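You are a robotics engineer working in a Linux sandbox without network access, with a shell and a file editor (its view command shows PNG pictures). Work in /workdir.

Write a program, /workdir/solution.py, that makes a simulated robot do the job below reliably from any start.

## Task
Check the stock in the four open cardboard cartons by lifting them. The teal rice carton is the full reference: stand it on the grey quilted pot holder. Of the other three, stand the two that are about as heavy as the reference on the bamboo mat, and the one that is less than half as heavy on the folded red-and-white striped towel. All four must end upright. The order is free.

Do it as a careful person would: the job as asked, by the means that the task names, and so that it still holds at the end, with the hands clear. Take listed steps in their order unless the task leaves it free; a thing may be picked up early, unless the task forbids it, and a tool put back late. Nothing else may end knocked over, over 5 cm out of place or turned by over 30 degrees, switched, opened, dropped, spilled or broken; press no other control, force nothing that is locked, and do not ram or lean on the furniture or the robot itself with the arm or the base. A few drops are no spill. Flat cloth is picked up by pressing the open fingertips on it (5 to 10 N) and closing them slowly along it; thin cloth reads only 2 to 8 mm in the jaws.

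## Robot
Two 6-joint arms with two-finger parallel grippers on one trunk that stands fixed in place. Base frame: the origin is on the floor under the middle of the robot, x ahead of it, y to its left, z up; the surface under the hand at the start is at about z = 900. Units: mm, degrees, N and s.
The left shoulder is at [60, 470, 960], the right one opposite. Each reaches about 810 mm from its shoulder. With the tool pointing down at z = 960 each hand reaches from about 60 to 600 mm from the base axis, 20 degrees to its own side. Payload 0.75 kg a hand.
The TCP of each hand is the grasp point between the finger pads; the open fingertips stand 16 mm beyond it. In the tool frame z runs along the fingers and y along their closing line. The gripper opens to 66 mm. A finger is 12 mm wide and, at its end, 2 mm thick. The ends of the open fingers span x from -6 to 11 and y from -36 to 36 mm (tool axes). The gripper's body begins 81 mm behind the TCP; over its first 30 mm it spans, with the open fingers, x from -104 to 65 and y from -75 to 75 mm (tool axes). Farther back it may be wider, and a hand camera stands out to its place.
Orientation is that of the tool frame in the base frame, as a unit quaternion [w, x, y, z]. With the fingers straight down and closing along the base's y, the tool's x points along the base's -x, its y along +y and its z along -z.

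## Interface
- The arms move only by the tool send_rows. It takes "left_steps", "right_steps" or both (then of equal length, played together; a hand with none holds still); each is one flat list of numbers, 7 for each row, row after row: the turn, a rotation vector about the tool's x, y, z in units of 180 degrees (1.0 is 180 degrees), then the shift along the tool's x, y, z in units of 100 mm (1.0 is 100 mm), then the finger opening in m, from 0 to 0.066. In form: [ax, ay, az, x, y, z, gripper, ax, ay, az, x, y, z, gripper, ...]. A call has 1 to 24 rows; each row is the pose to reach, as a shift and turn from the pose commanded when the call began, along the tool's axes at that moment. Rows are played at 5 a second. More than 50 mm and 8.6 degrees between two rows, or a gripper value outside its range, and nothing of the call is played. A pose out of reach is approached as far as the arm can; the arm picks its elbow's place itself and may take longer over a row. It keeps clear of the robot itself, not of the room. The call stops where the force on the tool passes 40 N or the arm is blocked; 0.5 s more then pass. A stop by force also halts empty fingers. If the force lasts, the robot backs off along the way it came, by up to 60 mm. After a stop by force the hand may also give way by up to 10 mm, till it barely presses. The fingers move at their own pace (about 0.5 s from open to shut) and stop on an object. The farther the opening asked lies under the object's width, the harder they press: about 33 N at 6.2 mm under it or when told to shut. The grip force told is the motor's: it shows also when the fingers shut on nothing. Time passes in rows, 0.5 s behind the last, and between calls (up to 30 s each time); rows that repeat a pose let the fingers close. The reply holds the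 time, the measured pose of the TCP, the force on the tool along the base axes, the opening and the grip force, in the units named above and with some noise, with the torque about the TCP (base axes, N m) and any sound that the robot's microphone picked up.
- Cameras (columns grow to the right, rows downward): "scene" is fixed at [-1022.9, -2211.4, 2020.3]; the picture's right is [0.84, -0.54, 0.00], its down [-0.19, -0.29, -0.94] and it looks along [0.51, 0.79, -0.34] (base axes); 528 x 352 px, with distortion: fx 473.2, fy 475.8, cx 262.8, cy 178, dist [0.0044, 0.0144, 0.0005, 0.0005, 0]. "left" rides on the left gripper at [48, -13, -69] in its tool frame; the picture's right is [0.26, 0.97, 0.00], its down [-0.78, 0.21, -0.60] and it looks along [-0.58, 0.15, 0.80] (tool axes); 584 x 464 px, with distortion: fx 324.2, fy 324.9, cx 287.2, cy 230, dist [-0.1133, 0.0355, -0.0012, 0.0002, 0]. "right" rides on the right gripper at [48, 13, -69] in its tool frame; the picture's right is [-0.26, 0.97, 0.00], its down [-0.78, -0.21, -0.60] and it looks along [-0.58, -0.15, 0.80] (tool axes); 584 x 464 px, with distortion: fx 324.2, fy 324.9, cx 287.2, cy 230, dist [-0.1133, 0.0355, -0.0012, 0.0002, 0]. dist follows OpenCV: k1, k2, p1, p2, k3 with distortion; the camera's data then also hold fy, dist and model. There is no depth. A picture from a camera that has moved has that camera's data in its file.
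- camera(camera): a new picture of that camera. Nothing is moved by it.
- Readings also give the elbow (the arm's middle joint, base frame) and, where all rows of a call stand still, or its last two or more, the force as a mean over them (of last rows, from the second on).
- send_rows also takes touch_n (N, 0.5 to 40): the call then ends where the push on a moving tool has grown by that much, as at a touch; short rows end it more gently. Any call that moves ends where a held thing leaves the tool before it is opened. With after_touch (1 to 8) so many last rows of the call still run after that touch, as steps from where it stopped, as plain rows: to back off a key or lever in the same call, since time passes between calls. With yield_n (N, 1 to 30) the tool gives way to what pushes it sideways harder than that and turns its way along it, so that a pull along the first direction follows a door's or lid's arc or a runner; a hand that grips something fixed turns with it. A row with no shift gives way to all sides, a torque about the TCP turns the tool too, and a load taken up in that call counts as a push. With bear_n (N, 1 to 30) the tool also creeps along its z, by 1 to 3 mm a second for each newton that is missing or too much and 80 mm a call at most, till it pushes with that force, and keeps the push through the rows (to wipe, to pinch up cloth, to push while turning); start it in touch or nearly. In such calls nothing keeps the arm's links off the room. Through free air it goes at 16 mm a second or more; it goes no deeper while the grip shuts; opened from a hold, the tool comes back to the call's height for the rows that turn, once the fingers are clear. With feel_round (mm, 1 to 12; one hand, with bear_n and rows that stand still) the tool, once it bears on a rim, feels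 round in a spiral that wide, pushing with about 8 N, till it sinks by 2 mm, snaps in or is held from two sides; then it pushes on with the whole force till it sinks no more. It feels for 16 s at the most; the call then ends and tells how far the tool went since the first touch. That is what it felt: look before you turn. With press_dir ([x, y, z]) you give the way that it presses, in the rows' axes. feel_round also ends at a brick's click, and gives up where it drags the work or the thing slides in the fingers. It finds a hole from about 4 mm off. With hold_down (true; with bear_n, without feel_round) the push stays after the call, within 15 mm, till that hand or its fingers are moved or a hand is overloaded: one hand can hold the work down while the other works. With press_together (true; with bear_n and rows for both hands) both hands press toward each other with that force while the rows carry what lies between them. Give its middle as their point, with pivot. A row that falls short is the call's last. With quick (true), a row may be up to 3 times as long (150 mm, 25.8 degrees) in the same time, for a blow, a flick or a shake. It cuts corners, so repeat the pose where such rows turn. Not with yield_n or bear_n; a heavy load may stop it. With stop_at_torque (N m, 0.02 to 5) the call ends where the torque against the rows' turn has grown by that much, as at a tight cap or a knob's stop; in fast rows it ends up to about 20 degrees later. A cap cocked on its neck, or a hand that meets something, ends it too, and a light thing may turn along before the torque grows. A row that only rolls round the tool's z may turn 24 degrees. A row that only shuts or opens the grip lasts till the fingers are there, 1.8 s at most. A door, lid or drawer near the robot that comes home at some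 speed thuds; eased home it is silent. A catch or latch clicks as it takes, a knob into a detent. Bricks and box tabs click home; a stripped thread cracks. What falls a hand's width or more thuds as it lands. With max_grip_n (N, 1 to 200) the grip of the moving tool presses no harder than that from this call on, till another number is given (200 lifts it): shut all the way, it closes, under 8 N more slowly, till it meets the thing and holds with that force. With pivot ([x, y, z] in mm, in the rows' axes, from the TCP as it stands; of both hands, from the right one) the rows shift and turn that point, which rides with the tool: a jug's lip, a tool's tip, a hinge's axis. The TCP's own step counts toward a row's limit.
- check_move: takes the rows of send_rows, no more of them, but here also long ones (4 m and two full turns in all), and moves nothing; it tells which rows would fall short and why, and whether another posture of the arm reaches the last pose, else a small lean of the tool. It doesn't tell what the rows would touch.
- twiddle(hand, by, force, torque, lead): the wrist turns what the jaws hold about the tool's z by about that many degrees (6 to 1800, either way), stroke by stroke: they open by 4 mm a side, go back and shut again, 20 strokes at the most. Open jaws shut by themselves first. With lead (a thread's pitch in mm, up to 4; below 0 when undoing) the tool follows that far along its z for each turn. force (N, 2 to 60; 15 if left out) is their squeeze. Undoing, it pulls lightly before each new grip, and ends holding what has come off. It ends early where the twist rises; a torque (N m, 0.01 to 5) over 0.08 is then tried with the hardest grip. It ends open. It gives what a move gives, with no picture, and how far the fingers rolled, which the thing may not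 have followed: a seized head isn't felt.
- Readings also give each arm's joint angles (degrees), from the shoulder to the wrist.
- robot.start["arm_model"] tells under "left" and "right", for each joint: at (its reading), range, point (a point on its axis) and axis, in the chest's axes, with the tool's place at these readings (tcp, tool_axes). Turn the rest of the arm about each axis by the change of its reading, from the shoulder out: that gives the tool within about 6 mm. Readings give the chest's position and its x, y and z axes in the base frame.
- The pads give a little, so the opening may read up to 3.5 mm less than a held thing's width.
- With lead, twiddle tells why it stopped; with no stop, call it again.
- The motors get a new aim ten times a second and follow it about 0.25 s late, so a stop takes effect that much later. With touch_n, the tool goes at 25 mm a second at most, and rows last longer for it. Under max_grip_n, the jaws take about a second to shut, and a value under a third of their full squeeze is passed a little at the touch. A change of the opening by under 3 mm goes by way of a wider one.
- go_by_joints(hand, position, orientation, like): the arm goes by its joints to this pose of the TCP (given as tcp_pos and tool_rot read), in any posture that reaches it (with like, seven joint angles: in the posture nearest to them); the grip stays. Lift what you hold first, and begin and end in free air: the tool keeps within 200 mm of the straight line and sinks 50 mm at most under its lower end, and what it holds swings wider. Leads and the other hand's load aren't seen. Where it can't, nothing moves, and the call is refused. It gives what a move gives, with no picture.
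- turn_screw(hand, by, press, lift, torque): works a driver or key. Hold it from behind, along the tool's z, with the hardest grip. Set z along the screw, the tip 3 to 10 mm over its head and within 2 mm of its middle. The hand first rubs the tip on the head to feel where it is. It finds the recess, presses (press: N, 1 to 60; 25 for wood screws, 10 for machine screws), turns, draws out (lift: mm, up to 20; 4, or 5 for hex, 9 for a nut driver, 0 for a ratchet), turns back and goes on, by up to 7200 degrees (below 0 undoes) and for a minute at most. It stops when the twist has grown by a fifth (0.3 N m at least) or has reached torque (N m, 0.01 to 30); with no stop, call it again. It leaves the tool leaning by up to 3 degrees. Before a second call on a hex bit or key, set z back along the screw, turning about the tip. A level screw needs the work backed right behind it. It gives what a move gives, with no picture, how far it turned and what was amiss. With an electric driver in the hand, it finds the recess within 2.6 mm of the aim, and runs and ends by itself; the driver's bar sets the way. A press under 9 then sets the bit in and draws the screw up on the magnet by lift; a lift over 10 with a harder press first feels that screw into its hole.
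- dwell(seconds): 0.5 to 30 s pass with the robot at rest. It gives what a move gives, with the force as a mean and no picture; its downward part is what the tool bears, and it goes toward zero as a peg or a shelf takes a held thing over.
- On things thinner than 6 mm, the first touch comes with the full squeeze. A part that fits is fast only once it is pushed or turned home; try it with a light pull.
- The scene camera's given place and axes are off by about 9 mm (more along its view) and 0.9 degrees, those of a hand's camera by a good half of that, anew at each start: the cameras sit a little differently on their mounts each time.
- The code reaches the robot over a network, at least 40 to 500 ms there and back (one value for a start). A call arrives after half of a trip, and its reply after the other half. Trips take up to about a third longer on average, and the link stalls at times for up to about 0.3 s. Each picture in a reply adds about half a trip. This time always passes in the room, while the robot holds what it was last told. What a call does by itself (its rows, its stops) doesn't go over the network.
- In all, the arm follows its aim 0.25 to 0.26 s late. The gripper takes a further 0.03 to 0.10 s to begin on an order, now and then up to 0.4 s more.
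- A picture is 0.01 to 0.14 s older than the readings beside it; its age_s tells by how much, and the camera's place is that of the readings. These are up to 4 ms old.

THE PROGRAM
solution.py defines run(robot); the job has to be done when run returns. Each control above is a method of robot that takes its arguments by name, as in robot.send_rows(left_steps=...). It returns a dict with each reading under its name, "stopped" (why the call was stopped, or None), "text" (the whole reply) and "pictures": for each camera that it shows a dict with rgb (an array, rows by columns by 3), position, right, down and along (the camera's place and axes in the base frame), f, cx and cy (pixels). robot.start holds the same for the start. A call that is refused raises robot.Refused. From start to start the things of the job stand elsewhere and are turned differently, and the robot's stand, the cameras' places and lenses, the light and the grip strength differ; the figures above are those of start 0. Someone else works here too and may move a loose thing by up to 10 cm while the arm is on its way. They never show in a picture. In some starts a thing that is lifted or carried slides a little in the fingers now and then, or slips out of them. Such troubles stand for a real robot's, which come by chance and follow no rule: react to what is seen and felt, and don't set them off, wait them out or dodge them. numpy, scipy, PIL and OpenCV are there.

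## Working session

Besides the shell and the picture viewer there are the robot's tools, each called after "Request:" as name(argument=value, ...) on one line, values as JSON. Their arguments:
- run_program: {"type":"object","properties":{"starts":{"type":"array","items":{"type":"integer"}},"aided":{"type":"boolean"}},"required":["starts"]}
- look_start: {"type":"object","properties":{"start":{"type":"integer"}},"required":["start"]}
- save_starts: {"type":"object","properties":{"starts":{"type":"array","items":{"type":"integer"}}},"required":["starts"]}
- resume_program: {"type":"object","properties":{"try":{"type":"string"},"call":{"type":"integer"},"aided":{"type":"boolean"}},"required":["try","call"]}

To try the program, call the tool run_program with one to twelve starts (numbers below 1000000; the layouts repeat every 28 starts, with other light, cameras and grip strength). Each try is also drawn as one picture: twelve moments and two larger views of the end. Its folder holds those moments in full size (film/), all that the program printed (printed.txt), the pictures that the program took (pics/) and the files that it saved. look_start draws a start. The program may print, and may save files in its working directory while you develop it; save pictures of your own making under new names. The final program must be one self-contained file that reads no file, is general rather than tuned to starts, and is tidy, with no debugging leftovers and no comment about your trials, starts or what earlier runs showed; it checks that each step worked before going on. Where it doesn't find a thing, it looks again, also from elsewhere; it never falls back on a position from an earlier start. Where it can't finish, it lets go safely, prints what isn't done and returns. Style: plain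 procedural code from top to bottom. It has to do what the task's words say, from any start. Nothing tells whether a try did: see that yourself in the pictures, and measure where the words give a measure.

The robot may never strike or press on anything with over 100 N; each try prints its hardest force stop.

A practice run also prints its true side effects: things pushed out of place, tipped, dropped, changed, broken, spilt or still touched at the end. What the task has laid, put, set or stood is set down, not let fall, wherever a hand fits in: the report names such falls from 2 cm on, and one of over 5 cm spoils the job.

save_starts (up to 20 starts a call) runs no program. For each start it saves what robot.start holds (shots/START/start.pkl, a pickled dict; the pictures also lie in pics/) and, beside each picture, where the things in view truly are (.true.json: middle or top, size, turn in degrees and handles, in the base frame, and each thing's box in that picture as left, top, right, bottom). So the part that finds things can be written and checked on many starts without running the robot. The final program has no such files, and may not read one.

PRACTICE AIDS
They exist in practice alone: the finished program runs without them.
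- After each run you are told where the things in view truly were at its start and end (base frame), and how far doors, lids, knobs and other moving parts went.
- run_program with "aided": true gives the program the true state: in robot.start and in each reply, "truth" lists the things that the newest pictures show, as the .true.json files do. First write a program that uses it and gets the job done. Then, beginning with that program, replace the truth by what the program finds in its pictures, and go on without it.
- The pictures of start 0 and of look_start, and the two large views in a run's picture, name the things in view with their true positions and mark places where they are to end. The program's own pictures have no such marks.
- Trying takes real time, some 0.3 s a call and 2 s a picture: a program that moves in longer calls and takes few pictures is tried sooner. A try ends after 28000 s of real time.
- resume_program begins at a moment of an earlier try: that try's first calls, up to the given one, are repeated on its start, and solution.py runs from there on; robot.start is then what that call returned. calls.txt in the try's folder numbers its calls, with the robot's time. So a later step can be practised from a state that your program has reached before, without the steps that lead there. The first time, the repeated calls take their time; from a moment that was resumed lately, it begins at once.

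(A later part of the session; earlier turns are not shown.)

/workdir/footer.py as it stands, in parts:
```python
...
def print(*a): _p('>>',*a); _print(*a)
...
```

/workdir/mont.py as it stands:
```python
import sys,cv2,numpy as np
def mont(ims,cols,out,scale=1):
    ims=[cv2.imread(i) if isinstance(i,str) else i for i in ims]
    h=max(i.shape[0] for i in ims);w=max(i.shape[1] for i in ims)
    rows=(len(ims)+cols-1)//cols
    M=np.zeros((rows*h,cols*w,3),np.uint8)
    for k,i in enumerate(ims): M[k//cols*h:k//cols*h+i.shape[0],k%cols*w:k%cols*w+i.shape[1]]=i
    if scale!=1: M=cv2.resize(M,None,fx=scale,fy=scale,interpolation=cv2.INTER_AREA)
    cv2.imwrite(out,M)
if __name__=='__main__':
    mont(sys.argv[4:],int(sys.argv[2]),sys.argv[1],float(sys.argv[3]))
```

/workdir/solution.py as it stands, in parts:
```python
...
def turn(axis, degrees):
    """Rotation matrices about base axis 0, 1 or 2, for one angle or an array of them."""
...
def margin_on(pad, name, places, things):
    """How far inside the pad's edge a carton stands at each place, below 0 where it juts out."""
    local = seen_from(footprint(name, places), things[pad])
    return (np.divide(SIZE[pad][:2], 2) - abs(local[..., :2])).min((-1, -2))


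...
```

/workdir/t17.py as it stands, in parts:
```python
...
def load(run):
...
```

Request:
run_program(starts=[602,603,604,605,606,607,608,609,610,611,612,613])

```text
start 602: the program ran to its end; ended at 569 s after 278 calls; force stops 0; side effects: none; picture: runs/033_start602/film.png
truly, at the start (base frame, mm): fragrant rice box middle [342.0, 230.0, 985.0], turned 0.0 degrees; pot holder middle [477.0, 392.0, 906.0], turned 65.0 degrees; tea box middle [342.0, -130.0, 939.0], turned 0.0 degrees; folded tea towel middle [477.0, -300.0, 908.0], turned -107.0 degrees; pasta box middle [367.0, 144.0, 995.0], turned 5.0 degrees; bamboo mat middle [594.0, 31.0, 902.0], turned -90.0 degrees; dishwasher tablet box middle [348.0, -6.0, 987.0], turned -138.0 degrees
truly, at the end (base frame, mm): fragrant rice box middle [484.0, 385.0, 995.0], turned 20.0 degrees; pot holder middle [477.0, 392.0, 906.0], turned 65.0 degrees; tea box middle [475.0, -303.0, 956.0], turned 164.0 degrees; folded tea towel middle [479.0, -300.0, 908.0], turned -106.0 degrees; pasta box middle [537.0, 182.0, 1000.0], turned 0.0 degrees; bamboo mat middle [594.0, 31.0, 902.0], turned -90.0 degrees; dishwasher tablet box middle [549.0, -112.0, 992.0], turned 178.0 degrees
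The rice carton weighs 5.8 N.
The pasta carton weighs 5.9 N.
The tea carton weighs 1.5 N.
The tablets carton weighs 6.4 N.

start 603: the program ran to its end; ended at 718 s after 314 calls; force stops 0; side effects: none; picture: runs/033_start603/film.png
truly, at the start (base frame, mm): fragrant rice box middle [380.0, 113.0, 985.0], turned 0.0 degrees; pot holder middle [526.0, 337.0, 906.0], turned -45.0 degrees; tea box middle [380.0, -247.0, 939.0], turned 0.0 degrees; folded tea towel middle [434.0, -448.0, 908.0], turned 67.0 degrees; pasta box middle [371.0, 17.0, 995.0], turned -164.0 degrees; bamboo mat middle [630.0, -67.0, 902.0], turned -90.0 degrees; dishwasher tablet box middle [372.0, -106.0, 987.0], turned 158.0 degrees
truly, at the end (base frame, mm): fragrant rice box middle [505.0, 331.0, 995.0], turned 0.0 degrees; pot holder middle [527.0, 336.0, 906.0], turned -45.0 degrees; tea box middle [432.0, -444.0, 956.0], turned -23.0 degrees; folded tea towel middle [434.0, -448.0, 908.0], turned 67.0 degrees; pasta box middle [589.0, -49.0, 1000.0], turned -168.0 degrees; bamboo mat middle [630.0, -67.0, 902.0], turned -90.0 degrees; dishwasher tablet box middle [588.0, -211.0, 992.0], turned 180.0 degrees
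The rice carton weighs 5.5 N.
The tea carton needs another go: it isn't where it was.
The tea carton weighs 1.8 N.
The tablets carton weighs 6.6 N.
The pasta carton weighs 5.8 N.

start 604: the program ran to its end; ended at 582 s after 281 calls; force stops 0; side effects: none; picture: runs/033_start604/film.png
truly, at the start (base frame, mm): fragrant rice box middle [330.0, 160.0, 985.0], turned 0.0 degrees; pot holder middle [352.0, 339.0, 906.0], turned 15.0 degrees; tea box middle [290.0, -253.0, 939.0], turned 67.0 degrees; folded tea towel middle [343.0, -466.0, 909.0], turned 72.0 degrees; pasta box middle [298.0, 58.0, 995.0], turned 173.0 degrees; bamboo mat middle [580.0, -20.0, 902.0], turned -90.0 degrees; dishwasher tablet box middle [339.0, -52.0, 987.0], turned 18.0 degrees
truly, at the end (base frame, mm): fragrant rice box middle [353.0, 318.0, 995.0], turned 15.0 degrees; pot holder middle [352.0, 338.0, 906.0], turned 15.0 degrees; tea box middle [342.0, -463.0, 956.0], turned -18.0 degrees; folded tea towel middle [343.0, -466.0, 908.0], turned 72.0 degrees; pasta box middle [529.0, 144.0, 1000.0], turned 179.0 degrees; bamboo mat middle [580.0, -20.0, 902.0], turned -90.0 degrees; dishwasher tablet box middle [548.0, -148.0, 992.0], turned 0.0 degrees
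The rice carton weighs 6.1 N.
The tablets carton weighs 6.5 N.
The tea carton weighs 1.6 N.
The pasta carton weighs 5.8 N.

start 605: the program ran to its end; ended at 670 s after 323 calls; force stops 0; side effects: none; picture: runs/033_start605/film.png
truly, at the start (base frame, mm): fragrant rice box middle [330.0, 154.0, 985.0], turned 0.0 degrees; pot holder middle [405.0, 424.0, 906.0], turned 57.0 degrees; tea box middle [330.0, -206.0, 939.0], turned 0.0 degrees; folded tea towel middle [402.0, -391.0, 908.0], turned 86.0 degrees; pasta box middle [342.0, 60.0, 995.0], turned -151.0 degrees; bamboo mat middle [580.0, -26.0, 902.0], turned -90.0 degrees; dishwasher tablet box middle [342.0, -97.0, 987.0], turned -166.0 degrees
truly, at the end (base frame, mm): fragrant rice box middle [412.0, 415.0, 995.0], turned 12.0 degrees; pot holder middle [405.0, 424.0, 906.0], turned 57.0 degrees; tea box middle [398.0, -386.0, 956.0], turned -3.0 degrees; folded tea towel middle [402.0, -391.0, 908.0], turned 87.0 degrees; pasta box middle [519.0, 140.0, 1000.0], turned 179.0 degrees; bamboo mat middle [580.0, -26.0, 902.0], turned -90.0 degrees; dishwasher tablet box middle [564.0, -161.0, 992.0], turned -180.0 degrees
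The rice carton needs another go: it slipped out of the fingers.
The rice carton weighs 5.4 N.
The tablets carton weighs 6.5 N.
The tea carton weighs 1.3 N.
The pasta carton weighs 6.0 N.

start 606: the program ran to its end; ended at 581 s after 280 calls; force stops 0; side effects: none; picture: runs/033_start606/film.png
truly, at the start (base frame, mm): fragrant rice box middle [380.0, 309.0, 985.0], turned 0.0 degrees; pot holder middle [390.0, 532.0, 906.0], turned -53.0 degrees; tea box middle [394.0, -85.0, 939.0], turned -58.0 degrees; folded tea towel middle [503.0, -332.0, 908.0], turned 149.0 degrees; pasta box middle [347.0, 208.0, 995.0], turned -147.0 degrees; bamboo mat middle [630.0, 129.0, 902.0], turned -90.0 degrees; dishwasher tablet box middle [380.0, 79.0, 987.0], turned 0.0 degrees
truly, at the end (base frame, mm): fragrant rice box middle [377.0, 520.0, 995.0], turned -8.0 degrees; pot holder middle [391.0, 532.0, 906.0], turned -53.0 degrees; tea box middle [503.0, -330.0, 956.0], turned -120.0 degrees; folded tea towel middle [504.0, -332.0, 908.0], turned 149.0 degrees; pasta box middle [587.0, 279.0, 1000.0], turned 180.0 degrees; bamboo mat middle [630.0, 129.0, 902.0], turned -90.0 degrees; dishwasher tablet box middle [587.0, 137.0, 992.0], turned -61.0 degrees
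The rice carton weighs 5.7 N.
The tea carton weighs 1.8 N.
The tablets carton weighs 6.2 N.
The pasta carton weighs 5.8 N.

start 607: the program ran to its end; ended at 666 s after 289 calls; force stops 0; side effects: none; picture: runs/033_start607/film.png
truly, at the start (base frame, mm): fragrant rice box middle [418.0, 125.0, 985.0], turned -139.0 degrees; pot holder middle [547.0, 392.0, 906.0], turned 135.0 degrees; tea box middle [372.0, -224.0, 939.0], turned -5.0 degrees; folded tea towel middle [374.0, -394.0, 908.0], turned 17.0 degrees; pasta box middle [380.0, 29.0, 995.0], turned 0.0 degrees; bamboo mat middle [630.0, -41.0, 902.0], turned -90.0 degrees; dishwasher tablet box middle [362.0, -97.0, 987.0], turned -25.0 degrees
truly, at the end (base frame, mm): fragrant rice box middle [549.0, 403.0, 995.0], turned -135.0 degrees; pot holder middle [547.0, 392.0, 906.0], turned 135.0 degrees; tea box middle [375.0, -386.0, 956.0], turned -72.0 degrees; folded tea towel middle [374.0, -394.0, 908.0], turned 17.0 degrees; pasta box middle [598.0, 86.0, 1000.0], turned -16.0 degrees; bamboo mat middle [630.0, -41.0, 902.0], turned -90.0 degrees; dishwasher tablet box middle [585.0, -181.0, 992.0], turned 0.0 degrees
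The rice carton weighs 6.2 N.
The tea carton weighs 1.5 N.
The tablets carton weighs 6.3 N.
The pasta carton weighs 6.0 N.

start 608: the program ran to its end; ended at 643 s after 285 calls; force stops 0; side effects: none; picture: runs/033_start608/film.png
truly, at the start (base frame, mm): fragrant rice box middle [315.0, 110.0, 985.0], turned 4.0 degrees; pot holder middle [353.0, 332.0, 906.0], turned -47.0 degrees; tea box middle [332.0, -286.0, 939.0], turned -169.0 degrees; folded tea towel middle [487.0, -476.0, 908.0], turned 180.0 degrees; pasta box middle [294.0, -9.0, 995.0], turned 1.0 degrees; bamboo mat middle [580.0, -67.0, 902.0], turned -90.0 degrees; dishwasher tablet box middle [341.0, -185.0, 987.0], turned 176.0 degrees
truly, at the end (base frame, mm): fragrant rice box middle [338.0, 322.0, 995.0], turned -1.0 degrees; pot holder middle [354.0, 332.0, 906.0], turned -47.0 degrees; tea box middle [480.0, -479.0, 956.0], turned -89.0 degrees; folded tea towel middle [487.0, -476.0, 908.0], turned 180.0 degrees; pasta box middle [523.0, -235.0, 1000.0], turned 1.0 degrees; bamboo mat middle [580.0, -67.0, 902.0], turned -90.0 degrees; dishwasher tablet box middle [529.0, -80.0, 992.0], turned -105.0 degrees
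truly, parts that move: diverter lever turns from 0 (shut) to 90 (open) degrees: 0 at the start, 0 to 0 on the way, 0 at the end
The rice carton weighs 5.7 N.
The tea carton weighs 1.7 N.
The tablets carton weighs 6.1 N.
The pasta carton weighs 5.6 N.

start 609: the program ran to its end; ended at 579 s after 282 calls; force stops 0; side effects: none; picture: runs/033_start609/film.png
truly, at the start (base frame, mm): fragrant rice box middle [401.0, 84.0, 985.0], turned -7.0 degrees; pot holder middle [560.0, 283.0, 906.0], turned 101.0 degrees; tea box middle [314.0, -308.0, 939.0], turned 175.0 degrees; folded tea towel middle [537.0, -444.0, 908.0], turned -5.0 degrees; pasta box middle [376.0, -17.0, 995.0], turned 30.0 degrees; bamboo mat middle [630.0, -100.0, 902.0], turned -90.0 degrees; dishwasher tablet box middle [324.0, -150.0, 987.0], turned 168.0 degrees
truly, at the end (base frame, mm): fragrant rice box middle [567.0, 289.0, 995.0], turned 12.0 degrees; pot holder middle [561.0, 283.0, 906.0], turned 101.0 degrees; tea box middle [539.0, -438.0, 956.0], turned 84.0 degrees; folded tea towel middle [537.0, -444.0, 908.0], turned -5.0 degrees; pasta box middle [597.0, -53.0, 1000.0], turned 13.0 degrees; bamboo mat middle [630.0, -100.0, 902.0], turned -90.0 degrees; dishwasher tablet box middle [602.0, -229.0, 992.0], turned 179.0 degrees
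The rice carton weighs 5.6 N.
The tea carton weighs 1.8 N.
The tablets carton weighs 6.2 N.
The pasta carton weighs 6.0 N.

start 610: the program ran to its end; ended at 763 s after 338 calls; force stops 0; side effects: none; picture: runs/033_start610/film.png
truly, at the start (base frame, mm): fragrant rice box middle [330.0, 338.0, 985.0], turned 0.0 degrees; pot holder middle [469.0, 512.0, 906.0], turned 177.0 degrees; tea box middle [346.0, -59.0, 939.0], turned 67.0 degrees; folded tea towel middle [428.0, -300.0, 908.0], turned 103.0 degrees; pasta box middle [315.0, 221.0, 995.0], turned 49.0 degrees; bamboo mat middle [585.0, 100.0, 902.0], turned 98.0 degrees; dishwasher tablet box middle [330.0, 108.0, 987.0], turned 0.0 degrees
truly, at the end (base frame, mm): fragrant rice box middle [464.0, 521.0, 995.0], turned -3.0 degrees; pot holder middle [467.0, 511.0, 906.0], turned 177.0 degrees; tea box middle [427.0, -296.0, 956.0], turned 14.0 degrees; folded tea towel middle [428.0, -300.0, 908.0], turned 103.0 degrees; pasta box middle [523.0, 240.0, 1000.0], turned 8.0 degrees; bamboo mat middle [585.0, 100.0, 902.0], turned 98.0 degrees; dishwasher tablet box middle [518.0, 112.0, 992.0], turned -83.0 degrees
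The rice carton weighs 5.6 N.
The tea carton needs another go: it slid down in the fingers.
The tea carton weighs 1.7 N.
The tablets carton weighs 6.6 N.
The pasta carton weighs 5.6 N.

start 611: the program ran to its end; ended at 714 s after 355 calls; force stops 0; side effects: none; picture: runs/033_start611/film.png
truly, at the start (base frame, mm): fragrant rice box middle [371.0, 230.0, 985.0], turned -150.0 degrees; pot holder middle [371.0, 476.0, 906.0], turned 93.0 degrees; tea box middle [405.0, -98.0, 939.0], turned -178.0 degrees; folded tea towel middle [425.0, -364.0, 908.0], turned 93.0 degrees; pasta box middle [413.0, 104.0, 995.0], turned -177.0 degrees; bamboo mat middle [630.0, 70.0, 902.0], turned -90.0 degrees; dishwasher tablet box middle [387.0, 7.0, 987.0], turned 170.0 degrees
truly, at the end (base frame, mm): fragrant rice box middle [387.0, 469.0, 995.0], turned -132.0 degrees; pot holder middle [371.0, 476.0, 906.0], turned 93.0 degrees; tea box middle [425.0, -363.0, 956.0], turned -176.0 degrees; folded tea towel middle [427.0, -364.0, 908.0], turned 94.0 degrees; pasta box middle [592.0, 57.0, 1000.0], turned 120.0 degrees; bamboo mat middle [630.0, 70.0, 902.0], turned -90.0 degrees; dishwasher tablet box middle [589.0, 217.0, 992.0], turned 179.0 degrees
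The rice carton weighs 5.5 N.
The tea carton weighs 1.7 N.
The pasta carton weighs 6.0 N.
The tablets carton weighs 6.9 N.

start 612: the program ran to its end; ended at 836 s after 321 calls; force stops 0; side effects: none; picture: runs/033_start612/film.png
truly, at the start (base frame, mm): fragrant rice box middle [389.0, 189.0, 985.0], turned 175.0 degrees; pot holder middle [385.0, 388.0, 906.0], turned 130.0 degrees; tea box middle [382.0, -155.0, 939.0], turned -5.0 degrees; folded tea towel middle [508.0, -355.0, 908.0], turned 76.0 degrees; pasta box middle [393.0, 92.0, 995.0], turned 10.0 degrees; bamboo mat middle [648.0, 13.0, 902.0], turned -89.0 degrees; dishwasher tablet box middle [358.0, -25.0, 987.0], turned 16.0 degrees
truly, at the end (base frame, mm): fragrant rice box middle [393.0, 392.0, 995.0], turned 176.0 degrees; pot holder middle [383.0, 388.0, 906.0], turned 130.0 degrees; tea box middle [502.0, -351.0, 956.0], turned -13.0 degrees; folded tea towel middle [509.0, -354.0, 908.0], turned 77.0 degrees; pasta box middle [602.0, 145.0, 1000.0], turned 1.0 degrees; bamboo mat middle [648.0, 13.0, 902.0], turned -89.0 degrees; dishwasher tablet box middle [598.0, -145.0, 992.0], turned 1.0 degrees
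The rice carton weighs 5.2 N.
The tea carton weighs 1.2 N.
The pasta carton needs another go: it slipped out of the fingers.
The tablets carton weighs 6.5 N.
The pasta carton weighs 5.9 N.

start 613: the program ran to its end; ended at 662 s after 291 calls; force stops 0; side effects: none; picture: runs/033_start613/film.png
truly, at the start (base frame, mm): fragrant rice box middle [330.0, 125.0, 985.0], turned 0.0 degrees; pot holder middle [374.0, 326.0, 906.0], turned 86.0 degrees; tea box middle [330.0, -235.0, 939.0], turned 0.0 degrees; folded tea towel middle [462.0, -410.0, 908.0], turned 55.0 degrees; pasta box middle [351.0, 2.0, 995.0], turned 148.0 degrees; bamboo mat middle [580.0, -55.0, 902.0], turned -90.0 degrees; dishwasher tablet box middle [312.0, -152.0, 987.0], turned 0.0 degrees
truly, at the end (base frame, mm): fragrant rice box middle [385.0, 322.0, 995.0], turned -4.0 degrees; pot holder middle [374.0, 326.0, 906.0], turned 86.0 degrees; tea box middle [461.0, -404.0, 956.0], turned -35.0 degrees; folded tea towel middle [463.0, -410.0, 908.0], turned 55.0 degrees; pasta box middle [555.0, 53.0, 1000.0], turned 135.0 degrees; bamboo mat middle [580.0, -55.0, 902.0], turned -90.0 degrees; dishwasher tablet box middle [561.0, -183.0, 992.0], turned -1.0 degrees
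The rice carton weighs 5.8 N.
The tablets carton weighs 6.6 N.
The tea carton weighs 1.4 N.
The pasta carton weighs 5.7 N.
```

Request:
run_program(starts=[614,615,616,617,618,619,620,621])

```text
start 614: the program ran to its end; ended at 730 s after 338 calls; force stops 0; side effects: none; picture: runs/034_start614/film.png
truly, at the start (base frame, mm): fragrant rice box middle [451.0, -34.0, 985.0], turned -2.0 degrees; pot holder middle [568.0, 219.0, 906.0], turned -172.0 degrees; tea box middle [382.0, -349.0, 939.0], turned 175.0 degrees; folded tea towel middle [406.0, -540.0, 908.0], turned 35.0 degrees; pasta box middle [382.0, -122.0, 995.0], turned -160.0 degrees; bamboo mat middle [670.0, -200.0, 902.0], turned -90.0 degrees; dishwasher tablet box middle [403.0, -227.0, 987.0], turned 174.0 degrees
truly, at the end (base frame, mm): fragrant rice box middle [564.0, 231.0, 995.0], turned 142.0 degrees; pot holder middle [566.0, 219.0, 906.0], turned -172.0 degrees; tea box middle [405.0, -533.0, 956.0], turned 125.0 degrees; folded tea towel middle [408.0, -541.0, 908.0], turned 35.0 degrees; pasta box middle [615.0, -348.0, 1000.0], turned -180.0 degrees; bamboo mat middle [670.0, -200.0, 902.0], turned -90.0 degrees; dishwasher tablet box middle [624.0, -231.0, 992.0], turned -180.0 degrees
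The tea carton weighs 1.5 N.
The tablets carton weighs 6.3 N.
The pasta carton weighs 5.9 N.
The rice carton weighs 6.0 N.

start 615: the program ran to its end; ended at 582 s after 278 calls; force stops 0; side effects: none; picture: runs/034_start615/film.png
truly, at the start (base frame, mm): fragrant rice box middle [372.0, 125.0, 985.0], turned -2.0 degrees; pot holder middle [447.0, 319.0, 906.0], turned -175.0 degrees; tea box middle [360.0, -230.0, 939.0], turned -35.0 degrees; folded tea towel middle [477.0, -415.0, 909.0], turned 112.0 degrees; pasta box middle [342.0, 20.0, 995.0], turned 0.0 degrees; bamboo mat middle [592.0, -50.0, 902.0], turned -90.0 degrees; dishwasher tablet box middle [342.0, -100.0, 987.0], turned 0.0 degrees
truly, at the end (base frame, mm): fragrant rice box middle [440.0, 327.0, 995.0], turned 5.0 degrees; pot holder middle [446.0, 318.0, 906.0], turned -175.0 degrees; tea box middle [472.0, -417.0, 956.0], turned 22.0 degrees; folded tea towel middle [477.0, -414.0, 909.0], turned 112.0 degrees; pasta box middle [549.0, 61.0, 1000.0], turned -45.0 degrees; bamboo mat middle [592.0, -50.0, 902.0], turned -90.0 degrees; dishwasher tablet box middle [559.0, -157.0, 992.0], turned 0.0 degrees
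The rice carton weighs 5.7 N.
The tablets carton weighs 6.3 N.
The tea carton weighs 1.7 N.
The pasta carton weighs 6.2 N.

start 616: the program ran to its end; ended at 537 s after 273 calls; force stops 0; side effects: none; picture: runs/034_start616/film.png
truly, at the start (base frame, mm): fragrant rice box middle [332.0, 199.0, 985.0], turned 8.0 degrees; pot holder middle [487.0, 382.0, 906.0], turned -20.0 degrees; tea box middle [330.0, -207.0, 939.0], turned 0.0 degrees; folded tea towel middle [448.0, -354.0, 908.0], turned -87.0 degrees; pasta box middle [299.0, 48.0, 995.0], turned -64.0 degrees; bamboo mat middle [580.0, -27.0, 902.0], turned -90.0 degrees; dishwasher tablet box middle [330.0, -77.0, 987.0], turned 0.0 degrees
truly, at the end (base frame, mm): fragrant rice box middle [477.0, 371.0, 995.0], turned 25.0 degrees; pot holder middle [490.0, 381.0, 906.0], turned -20.0 degrees; tea box middle [445.0, -356.0, 956.0], turned 3.0 degrees; folded tea towel middle [448.0, -354.0, 908.0], turned -87.0 degrees; pasta box middle [511.0, 138.0, 1000.0], turned 0.0 degrees; bamboo mat middle [580.0, -27.0, 902.0], turned -90.0 degrees; dishwasher tablet box middle [561.0, -158.0, 992.0], turned 1.0 degrees
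The rice carton weighs 5.7 N.
The tablets carton weighs 6.6 N.
The tea carton weighs 1.5 N.
The pasta carton weighs 5.5 N.

start 617: the program ran to its end; ended at 553 s after 277 calls; force stops 0; side effects: none; picture: runs/034_start617/film.png
truly, at the start (base frame, mm): fragrant rice box middle [330.0, 130.0, 985.0], turned 0.0 degrees; pot holder middle [532.0, 307.0, 906.0], turned 131.0 degrees; tea box middle [330.0, -230.0, 939.0], turned 0.0 degrees; folded tea towel middle [313.0, -383.0, 908.0], turned -176.0 degrees; pasta box middle [303.0, 37.0, 995.0], turned -14.0 degrees; bamboo mat middle [580.0, -50.0, 902.0], turned -90.0 degrees; dishwasher tablet box middle [313.0, -105.0, 987.0], turned 152.0 degrees
truly, at the end (base frame, mm): fragrant rice box middle [526.0, 317.0, 996.0], turned -3.0 degrees; pot holder middle [528.0, 307.0, 906.0], turned 132.0 degrees; tea box middle [315.0, -379.0, 956.0], turned -86.0 degrees; folded tea towel middle [313.0, -383.0, 908.0], turned -176.0 degrees; pasta box middle [548.0, 60.0, 1000.0], turned -31.0 degrees; bamboo mat middle [580.0, -50.0, 902.0], turned -90.0 degrees; dishwasher tablet box middle [562.0, -151.0, 992.0], turned -165.0 degrees
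The rice carton weighs 5.9 N.
The tablets carton weighs 6.8 N.
The tea carton weighs 1.5 N.
The pasta carton weighs 5.7 N.

start 618: the program ran to its end; ended at 738 s after 358 calls; force stops 0; side effects: none; picture: runs/034_start618/film.png
truly, at the start (base frame, mm): fragrant rice box middle [380.0, 142.0, 985.0], turned 0.0 degrees; pot holder middle [435.0, 418.0, 906.0], turned -58.0 degrees; tea box middle [380.0, -218.0, 939.0], turned 0.0 degrees; folded tea towel middle [526.0, -374.0, 908.0], turned -116.0 degrees; pasta box middle [365.0, 46.0, 995.0], turned -12.0 degrees; bamboo mat middle [630.0, -38.0, 902.0], turned -90.0 degrees; dishwasher tablet box middle [391.0, -104.0, 987.0], turned 162.0 degrees
truly, at the end (base frame, mm): fragrant rice box middle [420.0, 413.0, 995.0], turned -13.0 degrees; pot holder middle [438.0, 417.0, 906.0], turned -58.0 degrees; tea box middle [522.0, -372.0, 956.0], turned -25.0 degrees; folded tea towel middle [528.0, -374.0, 908.0], turned -116.0 degrees; pasta box middle [600.0, 84.0, 1000.0], turned -16.0 degrees; bamboo mat middle [630.0, -38.0, 902.0], turned -90.0 degrees; dishwasher tablet box middle [587.0, -185.0, 992.0], turned -179.0 degrees
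The rice carton weighs 5.6 N.
The tea carton needs another go: it isn't where it was.
The tea carton weighs 1.8 N.
The tablets carton weighs 6.3 N.
The pasta carton weighs 5.8 N.
The pasta carton needs another go: it slipped out of the fingers.

start 619: the program ran to its end; ended at 604 s after 287 calls; force stops 0; side effects: none; picture: runs/034_start619/film.png
truly, at the start (base frame, mm): fragrant rice box middle [397.0, 49.0, 985.0], turned -2.0 degrees; pot holder middle [493.0, 274.0, 906.0], turned 146.0 degrees; tea box middle [387.0, -326.0, 939.0], turned 180.0 degrees; folded tea towel middle [601.0, -430.0, 908.0], turned 115.0 degrees; pasta box middle [381.0, -56.0, 995.0], turned 98.0 degrees; bamboo mat middle [662.0, -100.0, 902.0], turned -90.0 degrees; dishwasher tablet box middle [327.0, -180.0, 987.0], turned -178.0 degrees
truly, at the end (base frame, mm): fragrant rice box middle [491.0, 281.0, 995.0], turned 12.0 degrees; pot holder middle [490.0, 273.0, 906.0], turned 146.0 degrees; tea box middle [595.0, -425.0, 956.0], turned -155.0 degrees; folded tea towel middle [602.0, -430.0, 908.0], turned 115.0 degrees; pasta box middle [618.0, -58.0, 1000.0], turned 44.0 degrees; bamboo mat middle [662.0, -100.0, 902.0], turned -90.0 degrees; dishwasher tablet box middle [618.0, -247.0, 992.0], turned 180.0 degrees
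The rice carton weighs 5.8 N.
The tea carton weighs 1.6 N.
The tablets carton weighs 6.3 N.
The pasta carton weighs 6.1 N.

start 620: the program ran to its end; ended at 917 s after 381 calls; force stops 0; side effects: none; picture: runs/034_start620/film.png
truly, at the start (base frame, mm): fragrant rice box middle [330.0, 211.0, 985.0], turned 0.0 degrees; pot holder middle [506.0, 397.0, 906.0], turned -34.0 degrees; tea box middle [301.0, -137.0, 939.0], turned -150.0 degrees; folded tea towel middle [416.0, -348.0, 908.0], turned -62.0 degrees; pasta box middle [310.0, 83.0, 995.0], turned 160.0 degrees; bamboo mat middle [580.0, 31.0, 902.0], turned -90.0 degrees; dishwasher tablet box middle [351.0, -15.0, 987.0], turned 1.0 degrees
truly, at the end (base frame, mm): fragrant rice box middle [493.0, 383.0, 995.0], turned 10.0 degrees; pot holder middle [506.0, 398.0, 906.0], turned -35.0 degrees; tea box middle [412.0, -348.0, 956.0], turned -152.0 degrees; folded tea towel middle [416.0, -348.0, 908.0], turned -62.0 degrees; pasta box middle [536.0, 179.0, 1000.0], turned -179.0 degrees; bamboo mat middle [580.0, 31.0, 902.0], turned -90.0 degrees; dishwasher tablet box middle [535.0, -116.0, 992.0], turned 0.0 degrees
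The rice carton weighs 5.6 N.
The tea carton weighs 1.8 N.
The pasta carton weighs 5.5 N.
The tablets carton needs another go: it slipped out of the fingers.
The tablets carton needs another go: it slipped out of the fingers.
The tablets carton weighs 6.2 N.

start 621: the program ran to its end; ended at 623 s after 283 calls; force stops 0; side effects: none; picture: runs/034_start621/film.png
truly, at the start (base frame, mm): fragrant rice box middle [348.0, 122.0, 985.0], turned 170.0 degrees; pot holder middle [351.0, 438.0, 906.0], turned 170.0 degrees; tea box middle [340.0, -174.0, 939.0], turned 177.0 degrees; folded tea towel middle [474.0, -455.0, 908.0], turned -178.0 degrees; pasta box middle [337.0, 31.0, 995.0], turned -174.0 degrees; bamboo mat middle [580.0, -21.0, 902.0], turned -90.0 degrees; dishwasher tablet box middle [330.0, -71.0, 987.0], turned 0.0 degrees
truly, at the end (base frame, mm): fragrant rice box middle [353.0, 451.0, 995.0], turned 171.0 degrees; pot holder middle [350.0, 437.0, 906.0], turned 170.0 degrees; tea box middle [471.0, -449.0, 956.0], turned 92.0 degrees; folded tea towel middle [474.0, -455.0, 908.0], turned -178.0 degrees; pasta box middle [514.0, 145.0, 1000.0], turned -180.0 degrees; bamboo mat middle [580.0, -21.0, 902.0], turned -90.0 degrees; dishwasher tablet box middle [546.0, -148.0, 992.0], turned 0.0 degrees
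The rice carton weighs 5.7 N.
The tea carton weighs 1.8 N.
The tablets carton weighs 6.6 N.
The pasta carton weighs 5.9 N.
```

Request:
run_program(starts=[622,623,624,625,626,627,628,629])

```text
start 622: the program ran to its end; ended at 616 s after 288 calls; force stops 0; side effects: none; picture: runs/035_start622/film.png
truly, at the start (base frame, mm): fragrant rice box middle [466.0, 165.0, 985.0], turned -176.0 degrees; pot holder middle [555.0, 352.0, 906.0], turned 65.0 degrees; tea box middle [441.0, -250.0, 939.0], turned -156.0 degrees; folded tea towel middle [530.0, -428.0, 908.0], turned -90.0 degrees; pasta box middle [420.0, 15.0, 995.0], turned -174.0 degrees; bamboo mat middle [680.0, -87.0, 902.0], turned -90.0 degrees; dishwasher tablet box middle [444.0, -116.0, 987.0], turned -174.0 degrees
truly, at the end (base frame, mm): fragrant rice box middle [557.0, 349.0, 995.0], turned 153.0 degrees; pot holder middle [554.0, 352.0, 906.0], turned 65.0 degrees; tea box middle [527.0, -428.0, 956.0], turned 180.0 degrees; folded tea towel middle [531.0, -428.0, 908.0], turned -90.0 degrees; pasta box middle [636.0, -56.0, 1000.0], turned -151.0 degrees; bamboo mat middle [680.0, -87.0, 902.0], turned -90.0 degrees; dishwasher tablet box middle [636.0, -235.0, 992.0], turned -180.0 degrees
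The rice carton weighs 5.8 N.
The tea carton weighs 1.4 N.
The tablets carton weighs 6.5 N.
The pasta carton weighs 6.5 N.

start 623: the program ran to its end; ended at 620 s after 285 calls; force stops 0; side effects: none; picture: runs/035_start623/film.png
truly, at the start (base frame, mm): fragrant rice box middle [397.0, 101.0, 985.0], turned 130.0 degrees; pot holder middle [486.0, 336.0, 906.0], turned -143.0 degrees; tea box middle [401.0, -235.0, 939.0], turned -1.0 degrees; folded tea towel middle [367.0, -416.0, 908.0], turned -174.0 degrees; pasta box middle [380.0, -16.0, 995.0], turned 0.0 degrees; bamboo mat middle [630.0, -86.0, 902.0], turned -90.0 degrees; dishwasher tablet box middle [347.0, -107.0, 987.0], turned 12.0 degrees
truly, at the end (base frame, mm): fragrant rice box middle [478.0, 345.0, 995.0], turned 127.0 degrees; pot holder middle [487.0, 335.0, 906.0], turned -143.0 degrees; tea box middle [365.0, -417.0, 956.0], turned -83.0 degrees; folded tea towel middle [367.0, -416.0, 908.0], turned -174.0 degrees; pasta box middle [598.0, -55.0, 1000.0], turned 14.0 degrees; bamboo mat middle [630.0, -86.0, 902.0], turned -90.0 degrees; dishwasher tablet box middle [599.0, -217.0, 992.0], turned -1.0 degrees
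The rice carton weighs 5.5 N.
The tea carton weighs 1.5 N.
The tablets carton weighs 6.4 N.
The pasta carton weighs 5.7 N.

start 624: the program ran to its end; ended at 619 s after 285 calls; force stops 0; side effects: none; picture: runs/035_start624/film.png
truly, at the start (base frame, mm): fragrant rice box middle [380.0, 227.0, 985.0], turned 0.0 degrees; pot holder middle [489.0, 491.0, 906.0], turned 42.0 degrees; tea box middle [391.0, -136.0, 939.0], turned -171.0 degrees; folded tea towel middle [442.0, -308.0, 908.0], turned -8.0 degrees; pasta box middle [409.0, 106.0, 995.0], turned 10.0 degrees; bamboo mat middle [630.0, 47.0, 902.0], turned -90.0 degrees; dishwasher tablet box middle [394.0, 1.0, 987.0], turned 172.0 degrees
truly, at the end (base frame, mm): fragrant rice box middle [489.0, 479.0, 995.0], turned -5.0 degrees; pot holder middle [490.0, 491.0, 906.0], turned 42.0 degrees; tea box middle [436.0, -310.0, 956.0], turned -98.0 degrees; folded tea towel middle [442.0, -308.0, 908.0], turned -8.0 degrees; pasta box middle [577.0, 193.0, 1000.0], turned -1.0 degrees; bamboo mat middle [630.0, 47.0, 902.0], turned -90.0 degrees; dishwasher tablet box middle [577.0, -115.0, 992.0], turned -180.0 degrees
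The rice carton weighs 5.8 N.
The tea carton weighs 1.8 N.
The tablets carton weighs 6.6 N.
The pasta carton weighs 5.9 N.

start 625: the simulator could not run this start; take another

start 626: the program ran to its end; ended at 586 s after 287 calls; force stops 0; side effects: none; picture: runs/035_start626/film.png
truly, at the start (base frame, mm): fragrant rice box middle [404.0, 251.0, 985.0], turned -2.0 degrees; pot holder middle [431.0, 492.0, 906.0], turned -175.0 degrees; tea box middle [411.0, -80.0, 939.0], turned 0.0 degrees; folded tea towel middle [514.0, -255.0, 908.0], turned -126.0 degrees; pasta box middle [382.0, 155.0, 995.0], turned -14.0 degrees; bamboo mat middle [684.0, 136.0, 902.0], turned 92.0 degrees; dishwasher tablet box middle [392.0, 36.0, 987.0], turned 21.0 degrees; terry cloth middle [352.0, -840.0, 911.0], its own corners [[373.0, -715.0, 886.0], [337.0, -840.0, 904.0], [330.0, -959.0, 904.0], [299.0, -822.0, 910.0]], 44% lying open
truly, at the end (base frame, mm): fragrant rice box middle [423.0, 504.0, 995.0], turned 5.0 degrees; pot holder middle [430.0, 490.0, 906.0], turned -175.0 degrees; tea box middle [512.0, -249.0, 956.0], turned -36.0 degrees; folded tea towel middle [514.0, -255.0, 908.0], turned -126.0 degrees; pasta box middle [640.0, 138.0, 1000.0], turned -43.0 degrees; bamboo mat middle [684.0, 136.0, 902.0], turned 92.0 degrees; dishwasher tablet box middle [631.0, 285.0, 992.0], turned 1.0 degrees
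The rice carton weighs 5.9 N.
The tea carton weighs 1.9 N.
The pasta carton weighs 6.0 N.
The tablets carton weighs 6.7 N.

start 627: the program ran to its end; ended at 569 s after 284 calls; force stops 0; side effects: none; picture: runs/035_start627/film.png
truly, at the start (base frame, mm): fragrant rice box middle [322.0, 49.0, 985.0], turned 171.0 degrees; pot holder middle [353.0, 318.0, 906.0], turned -169.0 degrees; tea box middle [392.0, -280.0, 939.0], turned 0.0 degrees; folded tea towel middle [338.0, -430.0, 908.0], turned 103.0 degrees; pasta box middle [338.0, -53.0, 995.0], turned -177.0 degrees; bamboo mat middle [656.0, -113.0, 902.0], turned 94.0 degrees; dishwasher tablet box middle [363.0, -191.0, 987.0], turned -178.0 degrees
truly, at the end (base frame, mm): fragrant rice box middle [353.0, 326.0, 995.0], turned -169.0 degrees; pot holder middle [353.0, 318.0, 906.0], turned -169.0 degrees; tea box middle [339.0, -432.0, 956.0], turned 13.0 degrees; folded tea towel middle [341.0, -429.0, 908.0], turned 103.0 degrees; pasta box middle [613.0, -119.0, 1000.0], turned -177.0 degrees; bamboo mat middle [656.0, -113.0, 902.0], turned 94.0 degrees; dishwasher tablet box middle [624.0, -267.0, 992.0], turned -177.0 degrees
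The rice carton weighs 5.6 N.
The tablets carton weighs 6.4 N.
The tea carton weighs 1.5 N.
The pasta carton weighs 5.7 N.

start 628: the program ran to its end; ended at 576 s after 287 calls; force stops 0; side effects: none; picture: runs/035_start628/film.png
truly, at the start (base frame, mm): fragrant rice box middle [380.0, 176.0, 985.0], turned 0.0 degrees; pot holder middle [401.0, 358.0, 906.0], turned -6.0 degrees; tea box middle [365.0, -257.0, 939.0], turned 3.0 degrees; folded tea towel middle [557.0, -391.0, 908.0], turned -16.0 degrees; pasta box middle [348.0, 79.0, 995.0], turned 166.0 degrees; bamboo mat middle [630.0, -4.0, 902.0], turned -90.0 degrees; dishwasher tablet box middle [365.0, -31.0, 987.0], turned -8.0 degrees
truly, at the end (base frame, mm): fragrant rice box middle [397.0, 337.0, 995.0], turned -6.0 degrees; pot holder middle [403.0, 357.0, 906.0], turned -6.0 degrees; tea box middle [550.0, -395.0, 956.0], turned -16.0 degrees; folded tea towel middle [557.0, -391.0, 908.0], turned -16.0 degrees; pasta box middle [602.0, 120.0, 1000.0], turned 165.0 degrees; bamboo mat middle [630.0, -4.0, 902.0], turned -90.0 degrees; dishwasher tablet box middle [582.0, -155.0, 992.0], turned 0.0 degrees
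The rice carton weighs 5.5 N.
The tea carton weighs 1.7 N.
The tablets carton weighs 6.5 N.
The pasta carton weighs 5.6 N.

start 629: the program ran to its end; ended at 575 s after 286 calls; force stops 0; side effects: none; picture: runs/035_start629/film.png
truly, at the start (base frame, mm): fragrant rice box middle [380.0, 182.0, 985.0], turned 0.0 degrees; pot holder middle [412.0, 399.0, 906.0], turned 158.0 degrees; tea box middle [380.0, -178.0, 939.0], turned 0.0 degrees; folded tea towel middle [456.0, -453.0, 908.0], turned 25.0 degrees; pasta box middle [358.0, 59.0, 995.0], turned 153.0 degrees; bamboo mat middle [630.0, 2.0, 902.0], turned -90.0 degrees; dishwasher tablet box middle [400.0, -68.0, 987.0], turned -4.0 degrees
truly, at the end (base frame, mm): fragrant rice box middle [410.0, 410.0, 995.0], turned -23.0 degrees; pot holder middle [410.0, 399.0, 906.0], turned 158.0 degrees; tea box middle [458.0, -446.0, 956.0], turned -65.0 degrees; folded tea towel middle [456.0, -453.0, 908.0], turned 25.0 degrees; pasta box middle [586.0, 110.0, 1000.0], turned 133.0 degrees; bamboo mat middle [630.0, 2.0, 902.0], turned -90.0 degrees; dishwasher tablet box middle [584.0, -143.0, 992.0], turned -1.0 degrees
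The rice carton weighs 5.7 N.
The tea carton weighs 1.4 N.
The tablets carton weighs 6.5 N.
The pasta carton weighs 5.9 N.
```

Request:
run_program(starts=[653])

```text
start 653: the program ran to its end; ended at 706 s after 320 calls; force stops 0; side effects: none; picture: runs/036_start653/film.png
truly, at the start (base frame, mm): fragrant rice box middle [430.0, 311.0, 985.0], turned 0.0 degrees; pot holder middle [516.0, 511.0, 906.0], turned -162.0 degrees; tea box middle [444.0, -39.0, 939.0], turned -23.0 degrees; folded tea towel middle [535.0, -287.0, 908.0], turned 101.0 degrees; pasta box middle [394.0, 222.0, 995.0], turned -157.0 degrees; bamboo mat middle [680.0, 131.0, 902.0], turned -90.0 degrees; dishwasher tablet box middle [430.0, 81.0, 987.0], turned 0.0 degrees
truly, at the end (base frame, mm): fragrant rice box middle [500.0, 518.0, 995.0], turned 19.0 degrees; pot holder middle [516.0, 509.0, 906.0], turned -162.0 degrees; tea box middle [535.0, -280.0, 956.0], turned 12.0 degrees; folded tea towel middle [535.0, -287.0, 908.0], turned 101.0 degrees; pasta box middle [637.0, 109.0, 1000.0], turned 165.0 degrees; bamboo mat middle [680.0, 131.0, 902.0], turned -90.0 degrees; dishwasher tablet box middle [635.0, 281.0, 992.0], turned 0.0 degrees
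The rice carton weighs 5.9 N.
The tea carton needs another go: it isn't where it was.
The tea carton weighs 2.0 N.
The tablets carton weighs 6.5 N.
The pasta carton weighs 5.7 N.
```

```bash
cd /workdir && cp solution.py v/final_035.py && cat > t18.py <<'E'
from dev import *
# rice, holder, tea, towel, pasta, mat, tablets as reported at the end
D='''602 484 385 20 477 392 65 475 -303 164 479 -300 -106 537 182 0 594 31 -90 549 -112 178
603 505 331 0 527 336 -45 432 -444 -23 434 -448 67 589 -49 -168 630 -67 -90 588 -211 180
604 353 318 15 352 338 15 342 -463 -18 343 -466 72 529 144 179 580 -20 -90 548 -148 0
605 412 415 12 405 424 57 398 -386 -3 402 -391 87 519 140 179 580 -26 -90 564 -161 -180
606 377 520 -8 391 532 -53 503 -330 -120 504 -332 149 587 279 180 630 129 -90 587 137 -61
607 549 403 -135 547 392 135 375 -386 -72 374 -394 17 598 86 -16 630 -41 -90 585 -181 0
608 338 322 -1 354 332 -47 480 -479 -89 487 -476 180 523 -235 1 580 -67 -90 529 -80 -105
609 567 289 12 561 283 101 539 -438 84 537 -444 -5 597 -53 13 630 -100 -90 602 -229 179
610 464 521 -3 467 511 177 427 -296 14 428 -300 103 523 240 8 585 100 98 518 112 -83
611 387 469 -132 371 476 93 425 -363 -176 427 -364 94 592 57 120 630 70 -90 589 217 179
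612 393 392 176 383 388 130 502 -351 -13 509 -354 77 602 145 1 648 13 -89 598 -145 1
613 385 322 -4 374 326 86 461 -404 -35 463 -410 55 555 53 135 580 -55 -90 561 -183 -1
614 564 231 142 566 219 -172 405 -533 125 408 -541 35 615 -348 -180 670 -200 -90 624 -231 -180
615 440 327 5 446 318 -175 472 -417 22 477 -414 112 549 61 -45 592 -50 -90 559 -157 0
616 477 371 25 490 381 -20 445 -356 3 448 -354 -87 511 138 0 580 -27 -90 561 -158 1
617 526 317 -3 528 307 132 315 -379 -86 313 -383 -176 548 60 -31 580 -50 -90 562 -151 -165
618 420 413 -13 438 417 -58 522 -372 -25 528 -374 -116 600 84 -16 630 -38 -90 587 -185 -179
619 491 281 12 490 273 146 595 -425 -155 602 -430 115 618 -58 44 662 -100 -90 618 -247 180
620 493 383 10 506 398 -35 412 -348 -152 416 -348 -62 536 179 -179 580 31 -90 535 -116 0
621 353 451 171 350 437 170 471 -449 92 474 -455 -178 514 145 -180 580 -21 -90 546 -148 0
622 557 349 153 554 352 65 527 -428 180 531 -428 -90 636 -56 -151 680 -87 -90 636 -235 -180
623 478 345 127 487 335 -143 365 -417 -83 367 -416 -174 598 -55 14 630 -86 -90 599 -217 -1
624 489 479 -5 490 491 42 436 -310 -98 442 -308 -8 577 193 -1 630 47 -90 577 -115 -180
626 423 504 5 430 490 -175 512 -249 -36 514 -255 -126 640 138 -43 684 136 92 631 285 1
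627 353 326 -169 353 318 -169 339 -432 13 341 -429 103 613 -119 -177 656 -113 94 624 -267 -177
628 397 337 -6 403 357 -6 550 -395 -16 557 -391 -16 602 120 165 630 -4 -90 582 -155 0
629 410 410 -23 410 399 158 458 -446 -65 456 -453 25 586 110 133 630 2 -90 584 -143 -1'''
M=[]
for l in D.split('\n'):
    a=np.array(l.split(),float); r,h,t,w,p,m,b=a[1:].reshape(7,3)
    h=h+turn(2,h[2])@[0,-9.5,0]; T={'pot holder':h,'towel':w,'mat':m}
    M.append([margin_on('pot holder','rice',r,T),margin_on('towel','tea',t,T),margin_on('mat','pasta',p,T),margin_on('mat','tablets',b,T)])
M=np.array(M); print('min',M.min(0),'median',np.median(M,0)); print(np.sort(M[:,1]))
ims=[]
for f in sorted(glob.glob('runs/03[3-6]_*/film.png')):
    im=cv2.imread(f)[400:600,960:1280].copy(); cv2.putText(im,f[14:17],(250,195),0,.6,(0,0,255),2); ims.append(im)
ims+=[ims[0]*0]*(-len(ims)%5)
cv2.imwrite('v/ends_033.png',np.vstack([np.hstack(ims[i:i+5]) for i in range(0,len(ims),5)]))
E
python3 t18.py; ls runs/033_start603/pics | grep png | tr '\n' ' '
```

```text
min [23.3  0.2 10.  12. ] median [31.3  4.5 33.5 23. ]
[0.2 0.4 0.6 1.  1.7 1.8 2.4 2.7 3.  3.4 3.4 4.2 4.3 4.5 4.6 4.9 5.  5.1 5.4 5.5 5.7 5.9 6.6 6.6 6.7 7.1 7.9]
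000_left.png 000_right.png 000_scene.png 011_left.png 013_left.png 016_left.png 018_left.png 023_right.png 026_right.png 028_right.png 031_right.png 037_left.png 045_left.png 093_left.png 096_left.png 098_left.png 101_left.png 105_right.png 108_right.png 110_right.png 112_right.png 118_right.png 125_right.png 127_right.png 131_left.png 134_left.png 136_left.png 138_left.png 143_right.png 145_right.png 147_right.png 149_right.png 155_right.png 161_right.png 201_left.png 203_left.png 205_left.png 208_left.png 212_right.png 214_right.png 216_right.png 218_right.png 223_right.png 230_right.png 269_left.png 271_left.png 273_left.png 275_left.png 279_right.png 281_right.png 284_right.png 286_right.png 290_right.png 298_right.png 340_left.png 342_left.png 344_left.png 346_left.png 351_right.png 353_right.png 355_right.png 357_right.png 
```

View /workdir/v/ends_033.png

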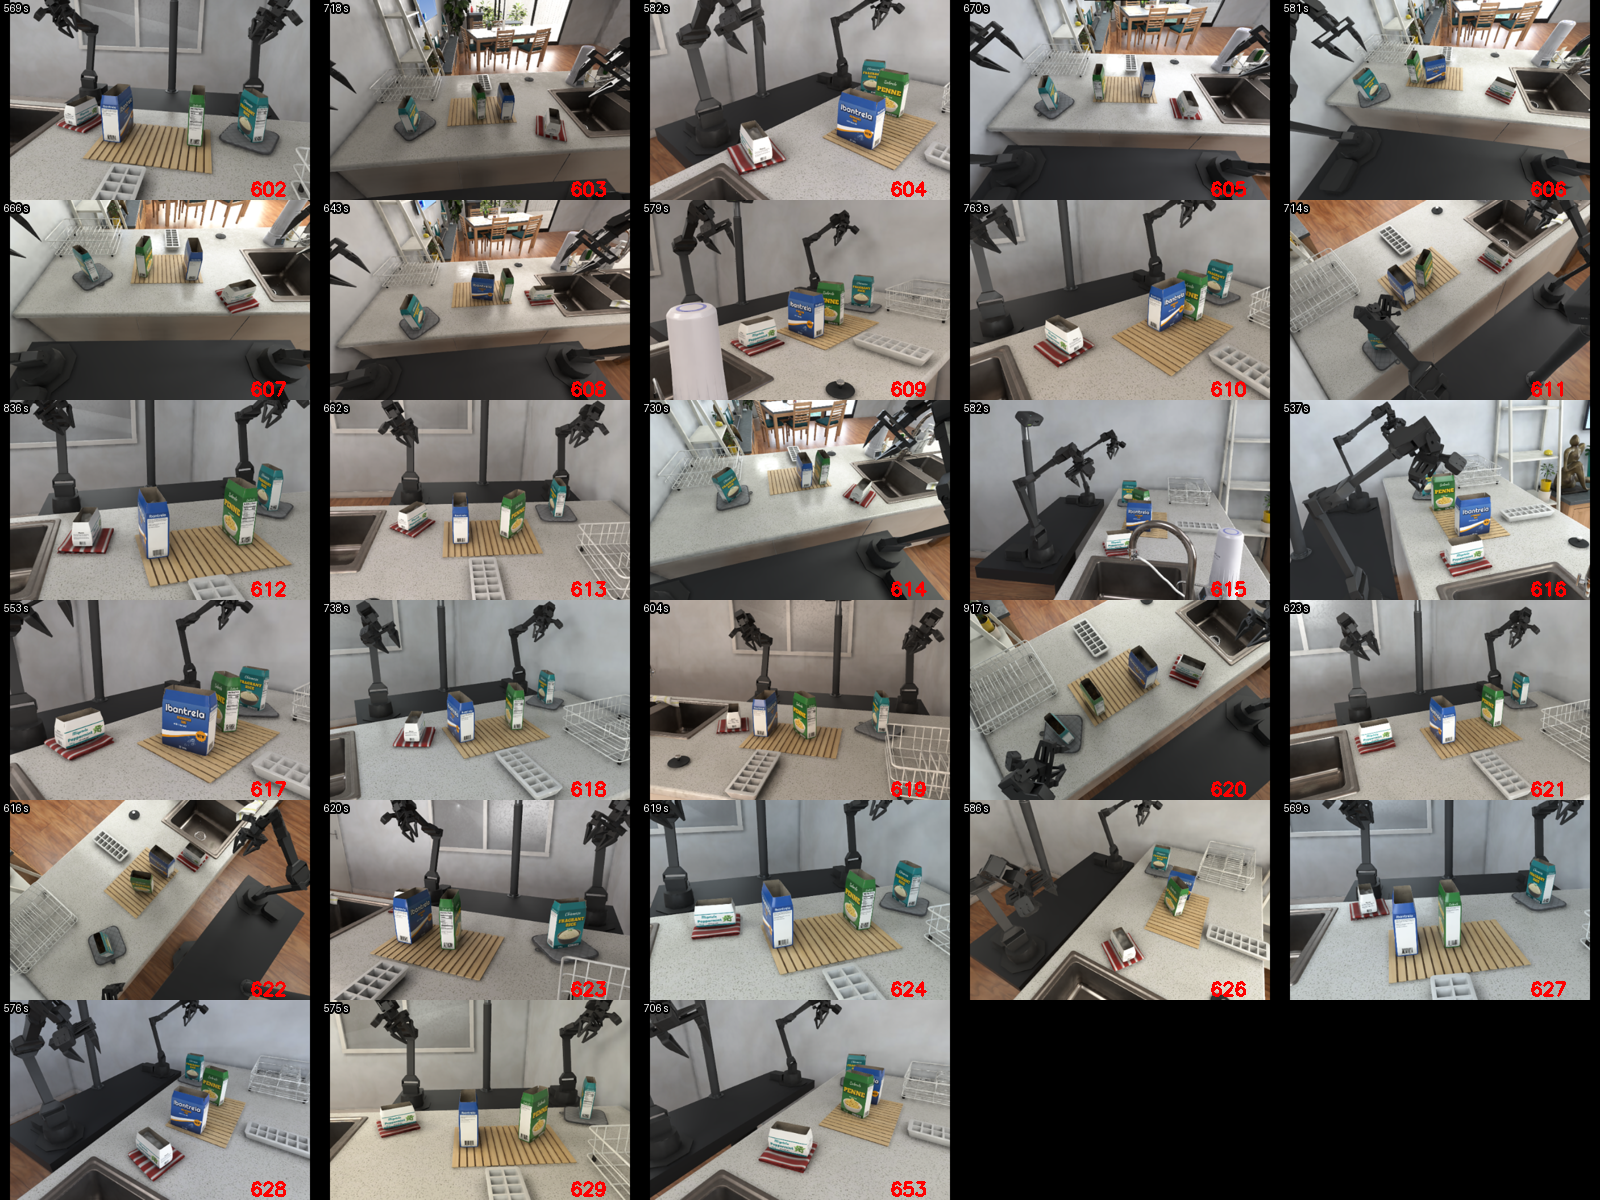

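```bash
cd /workdir && python3 - <<'E'
import glob,json,cv2,numpy as np
rows=[]
for r in ('033_start603','034_start618','036_start653'):
    fs=sorted(glob.glob(f'runs/{r}/pics/*_right.png'))[1:]
    P=[json.load(open(f[:-3]+'json')) for f in fs]
    same=[f for f,p in zip(fs,P) if np.linalg.norm(np.subtract(p['position'],P[1]['position']))<15]
    ims=[]
    for f in same[:3]:
        im=cv2.resize(cv2.imread(f),None,fx=.7,fy=.7); cv2.putText(im,r[-3:]+' '+f[-13:-10],(5,20),0,.6,(0,0,255),2); ims.append(im)
    rows.append(np.hstack(ims))
cv2.imwrite('v/moved_033.png',np.vstack(rows))
E
md5sum solution.py v/final_035.py runs/036_start653/solution.py; grep -n "open(\|pickle\|truth\|import " solution.py; python3 -m pyflakes solution.py 2>&1 | head -3
```

```text
a38574bd6e9bceed15931e3299c53d22  solution.py
a38574bd6e9bceed15931e3299c53d22  v/final_035.py
a38574bd6e9bceed15931e3299c53d22  runs/036_start653/solution.py
7:from types import SimpleNamespace
9:import cv2
10:import numpy as np
11:from scipy.spatial.transform import Rotation
python3.13: No module named pyflakes
```

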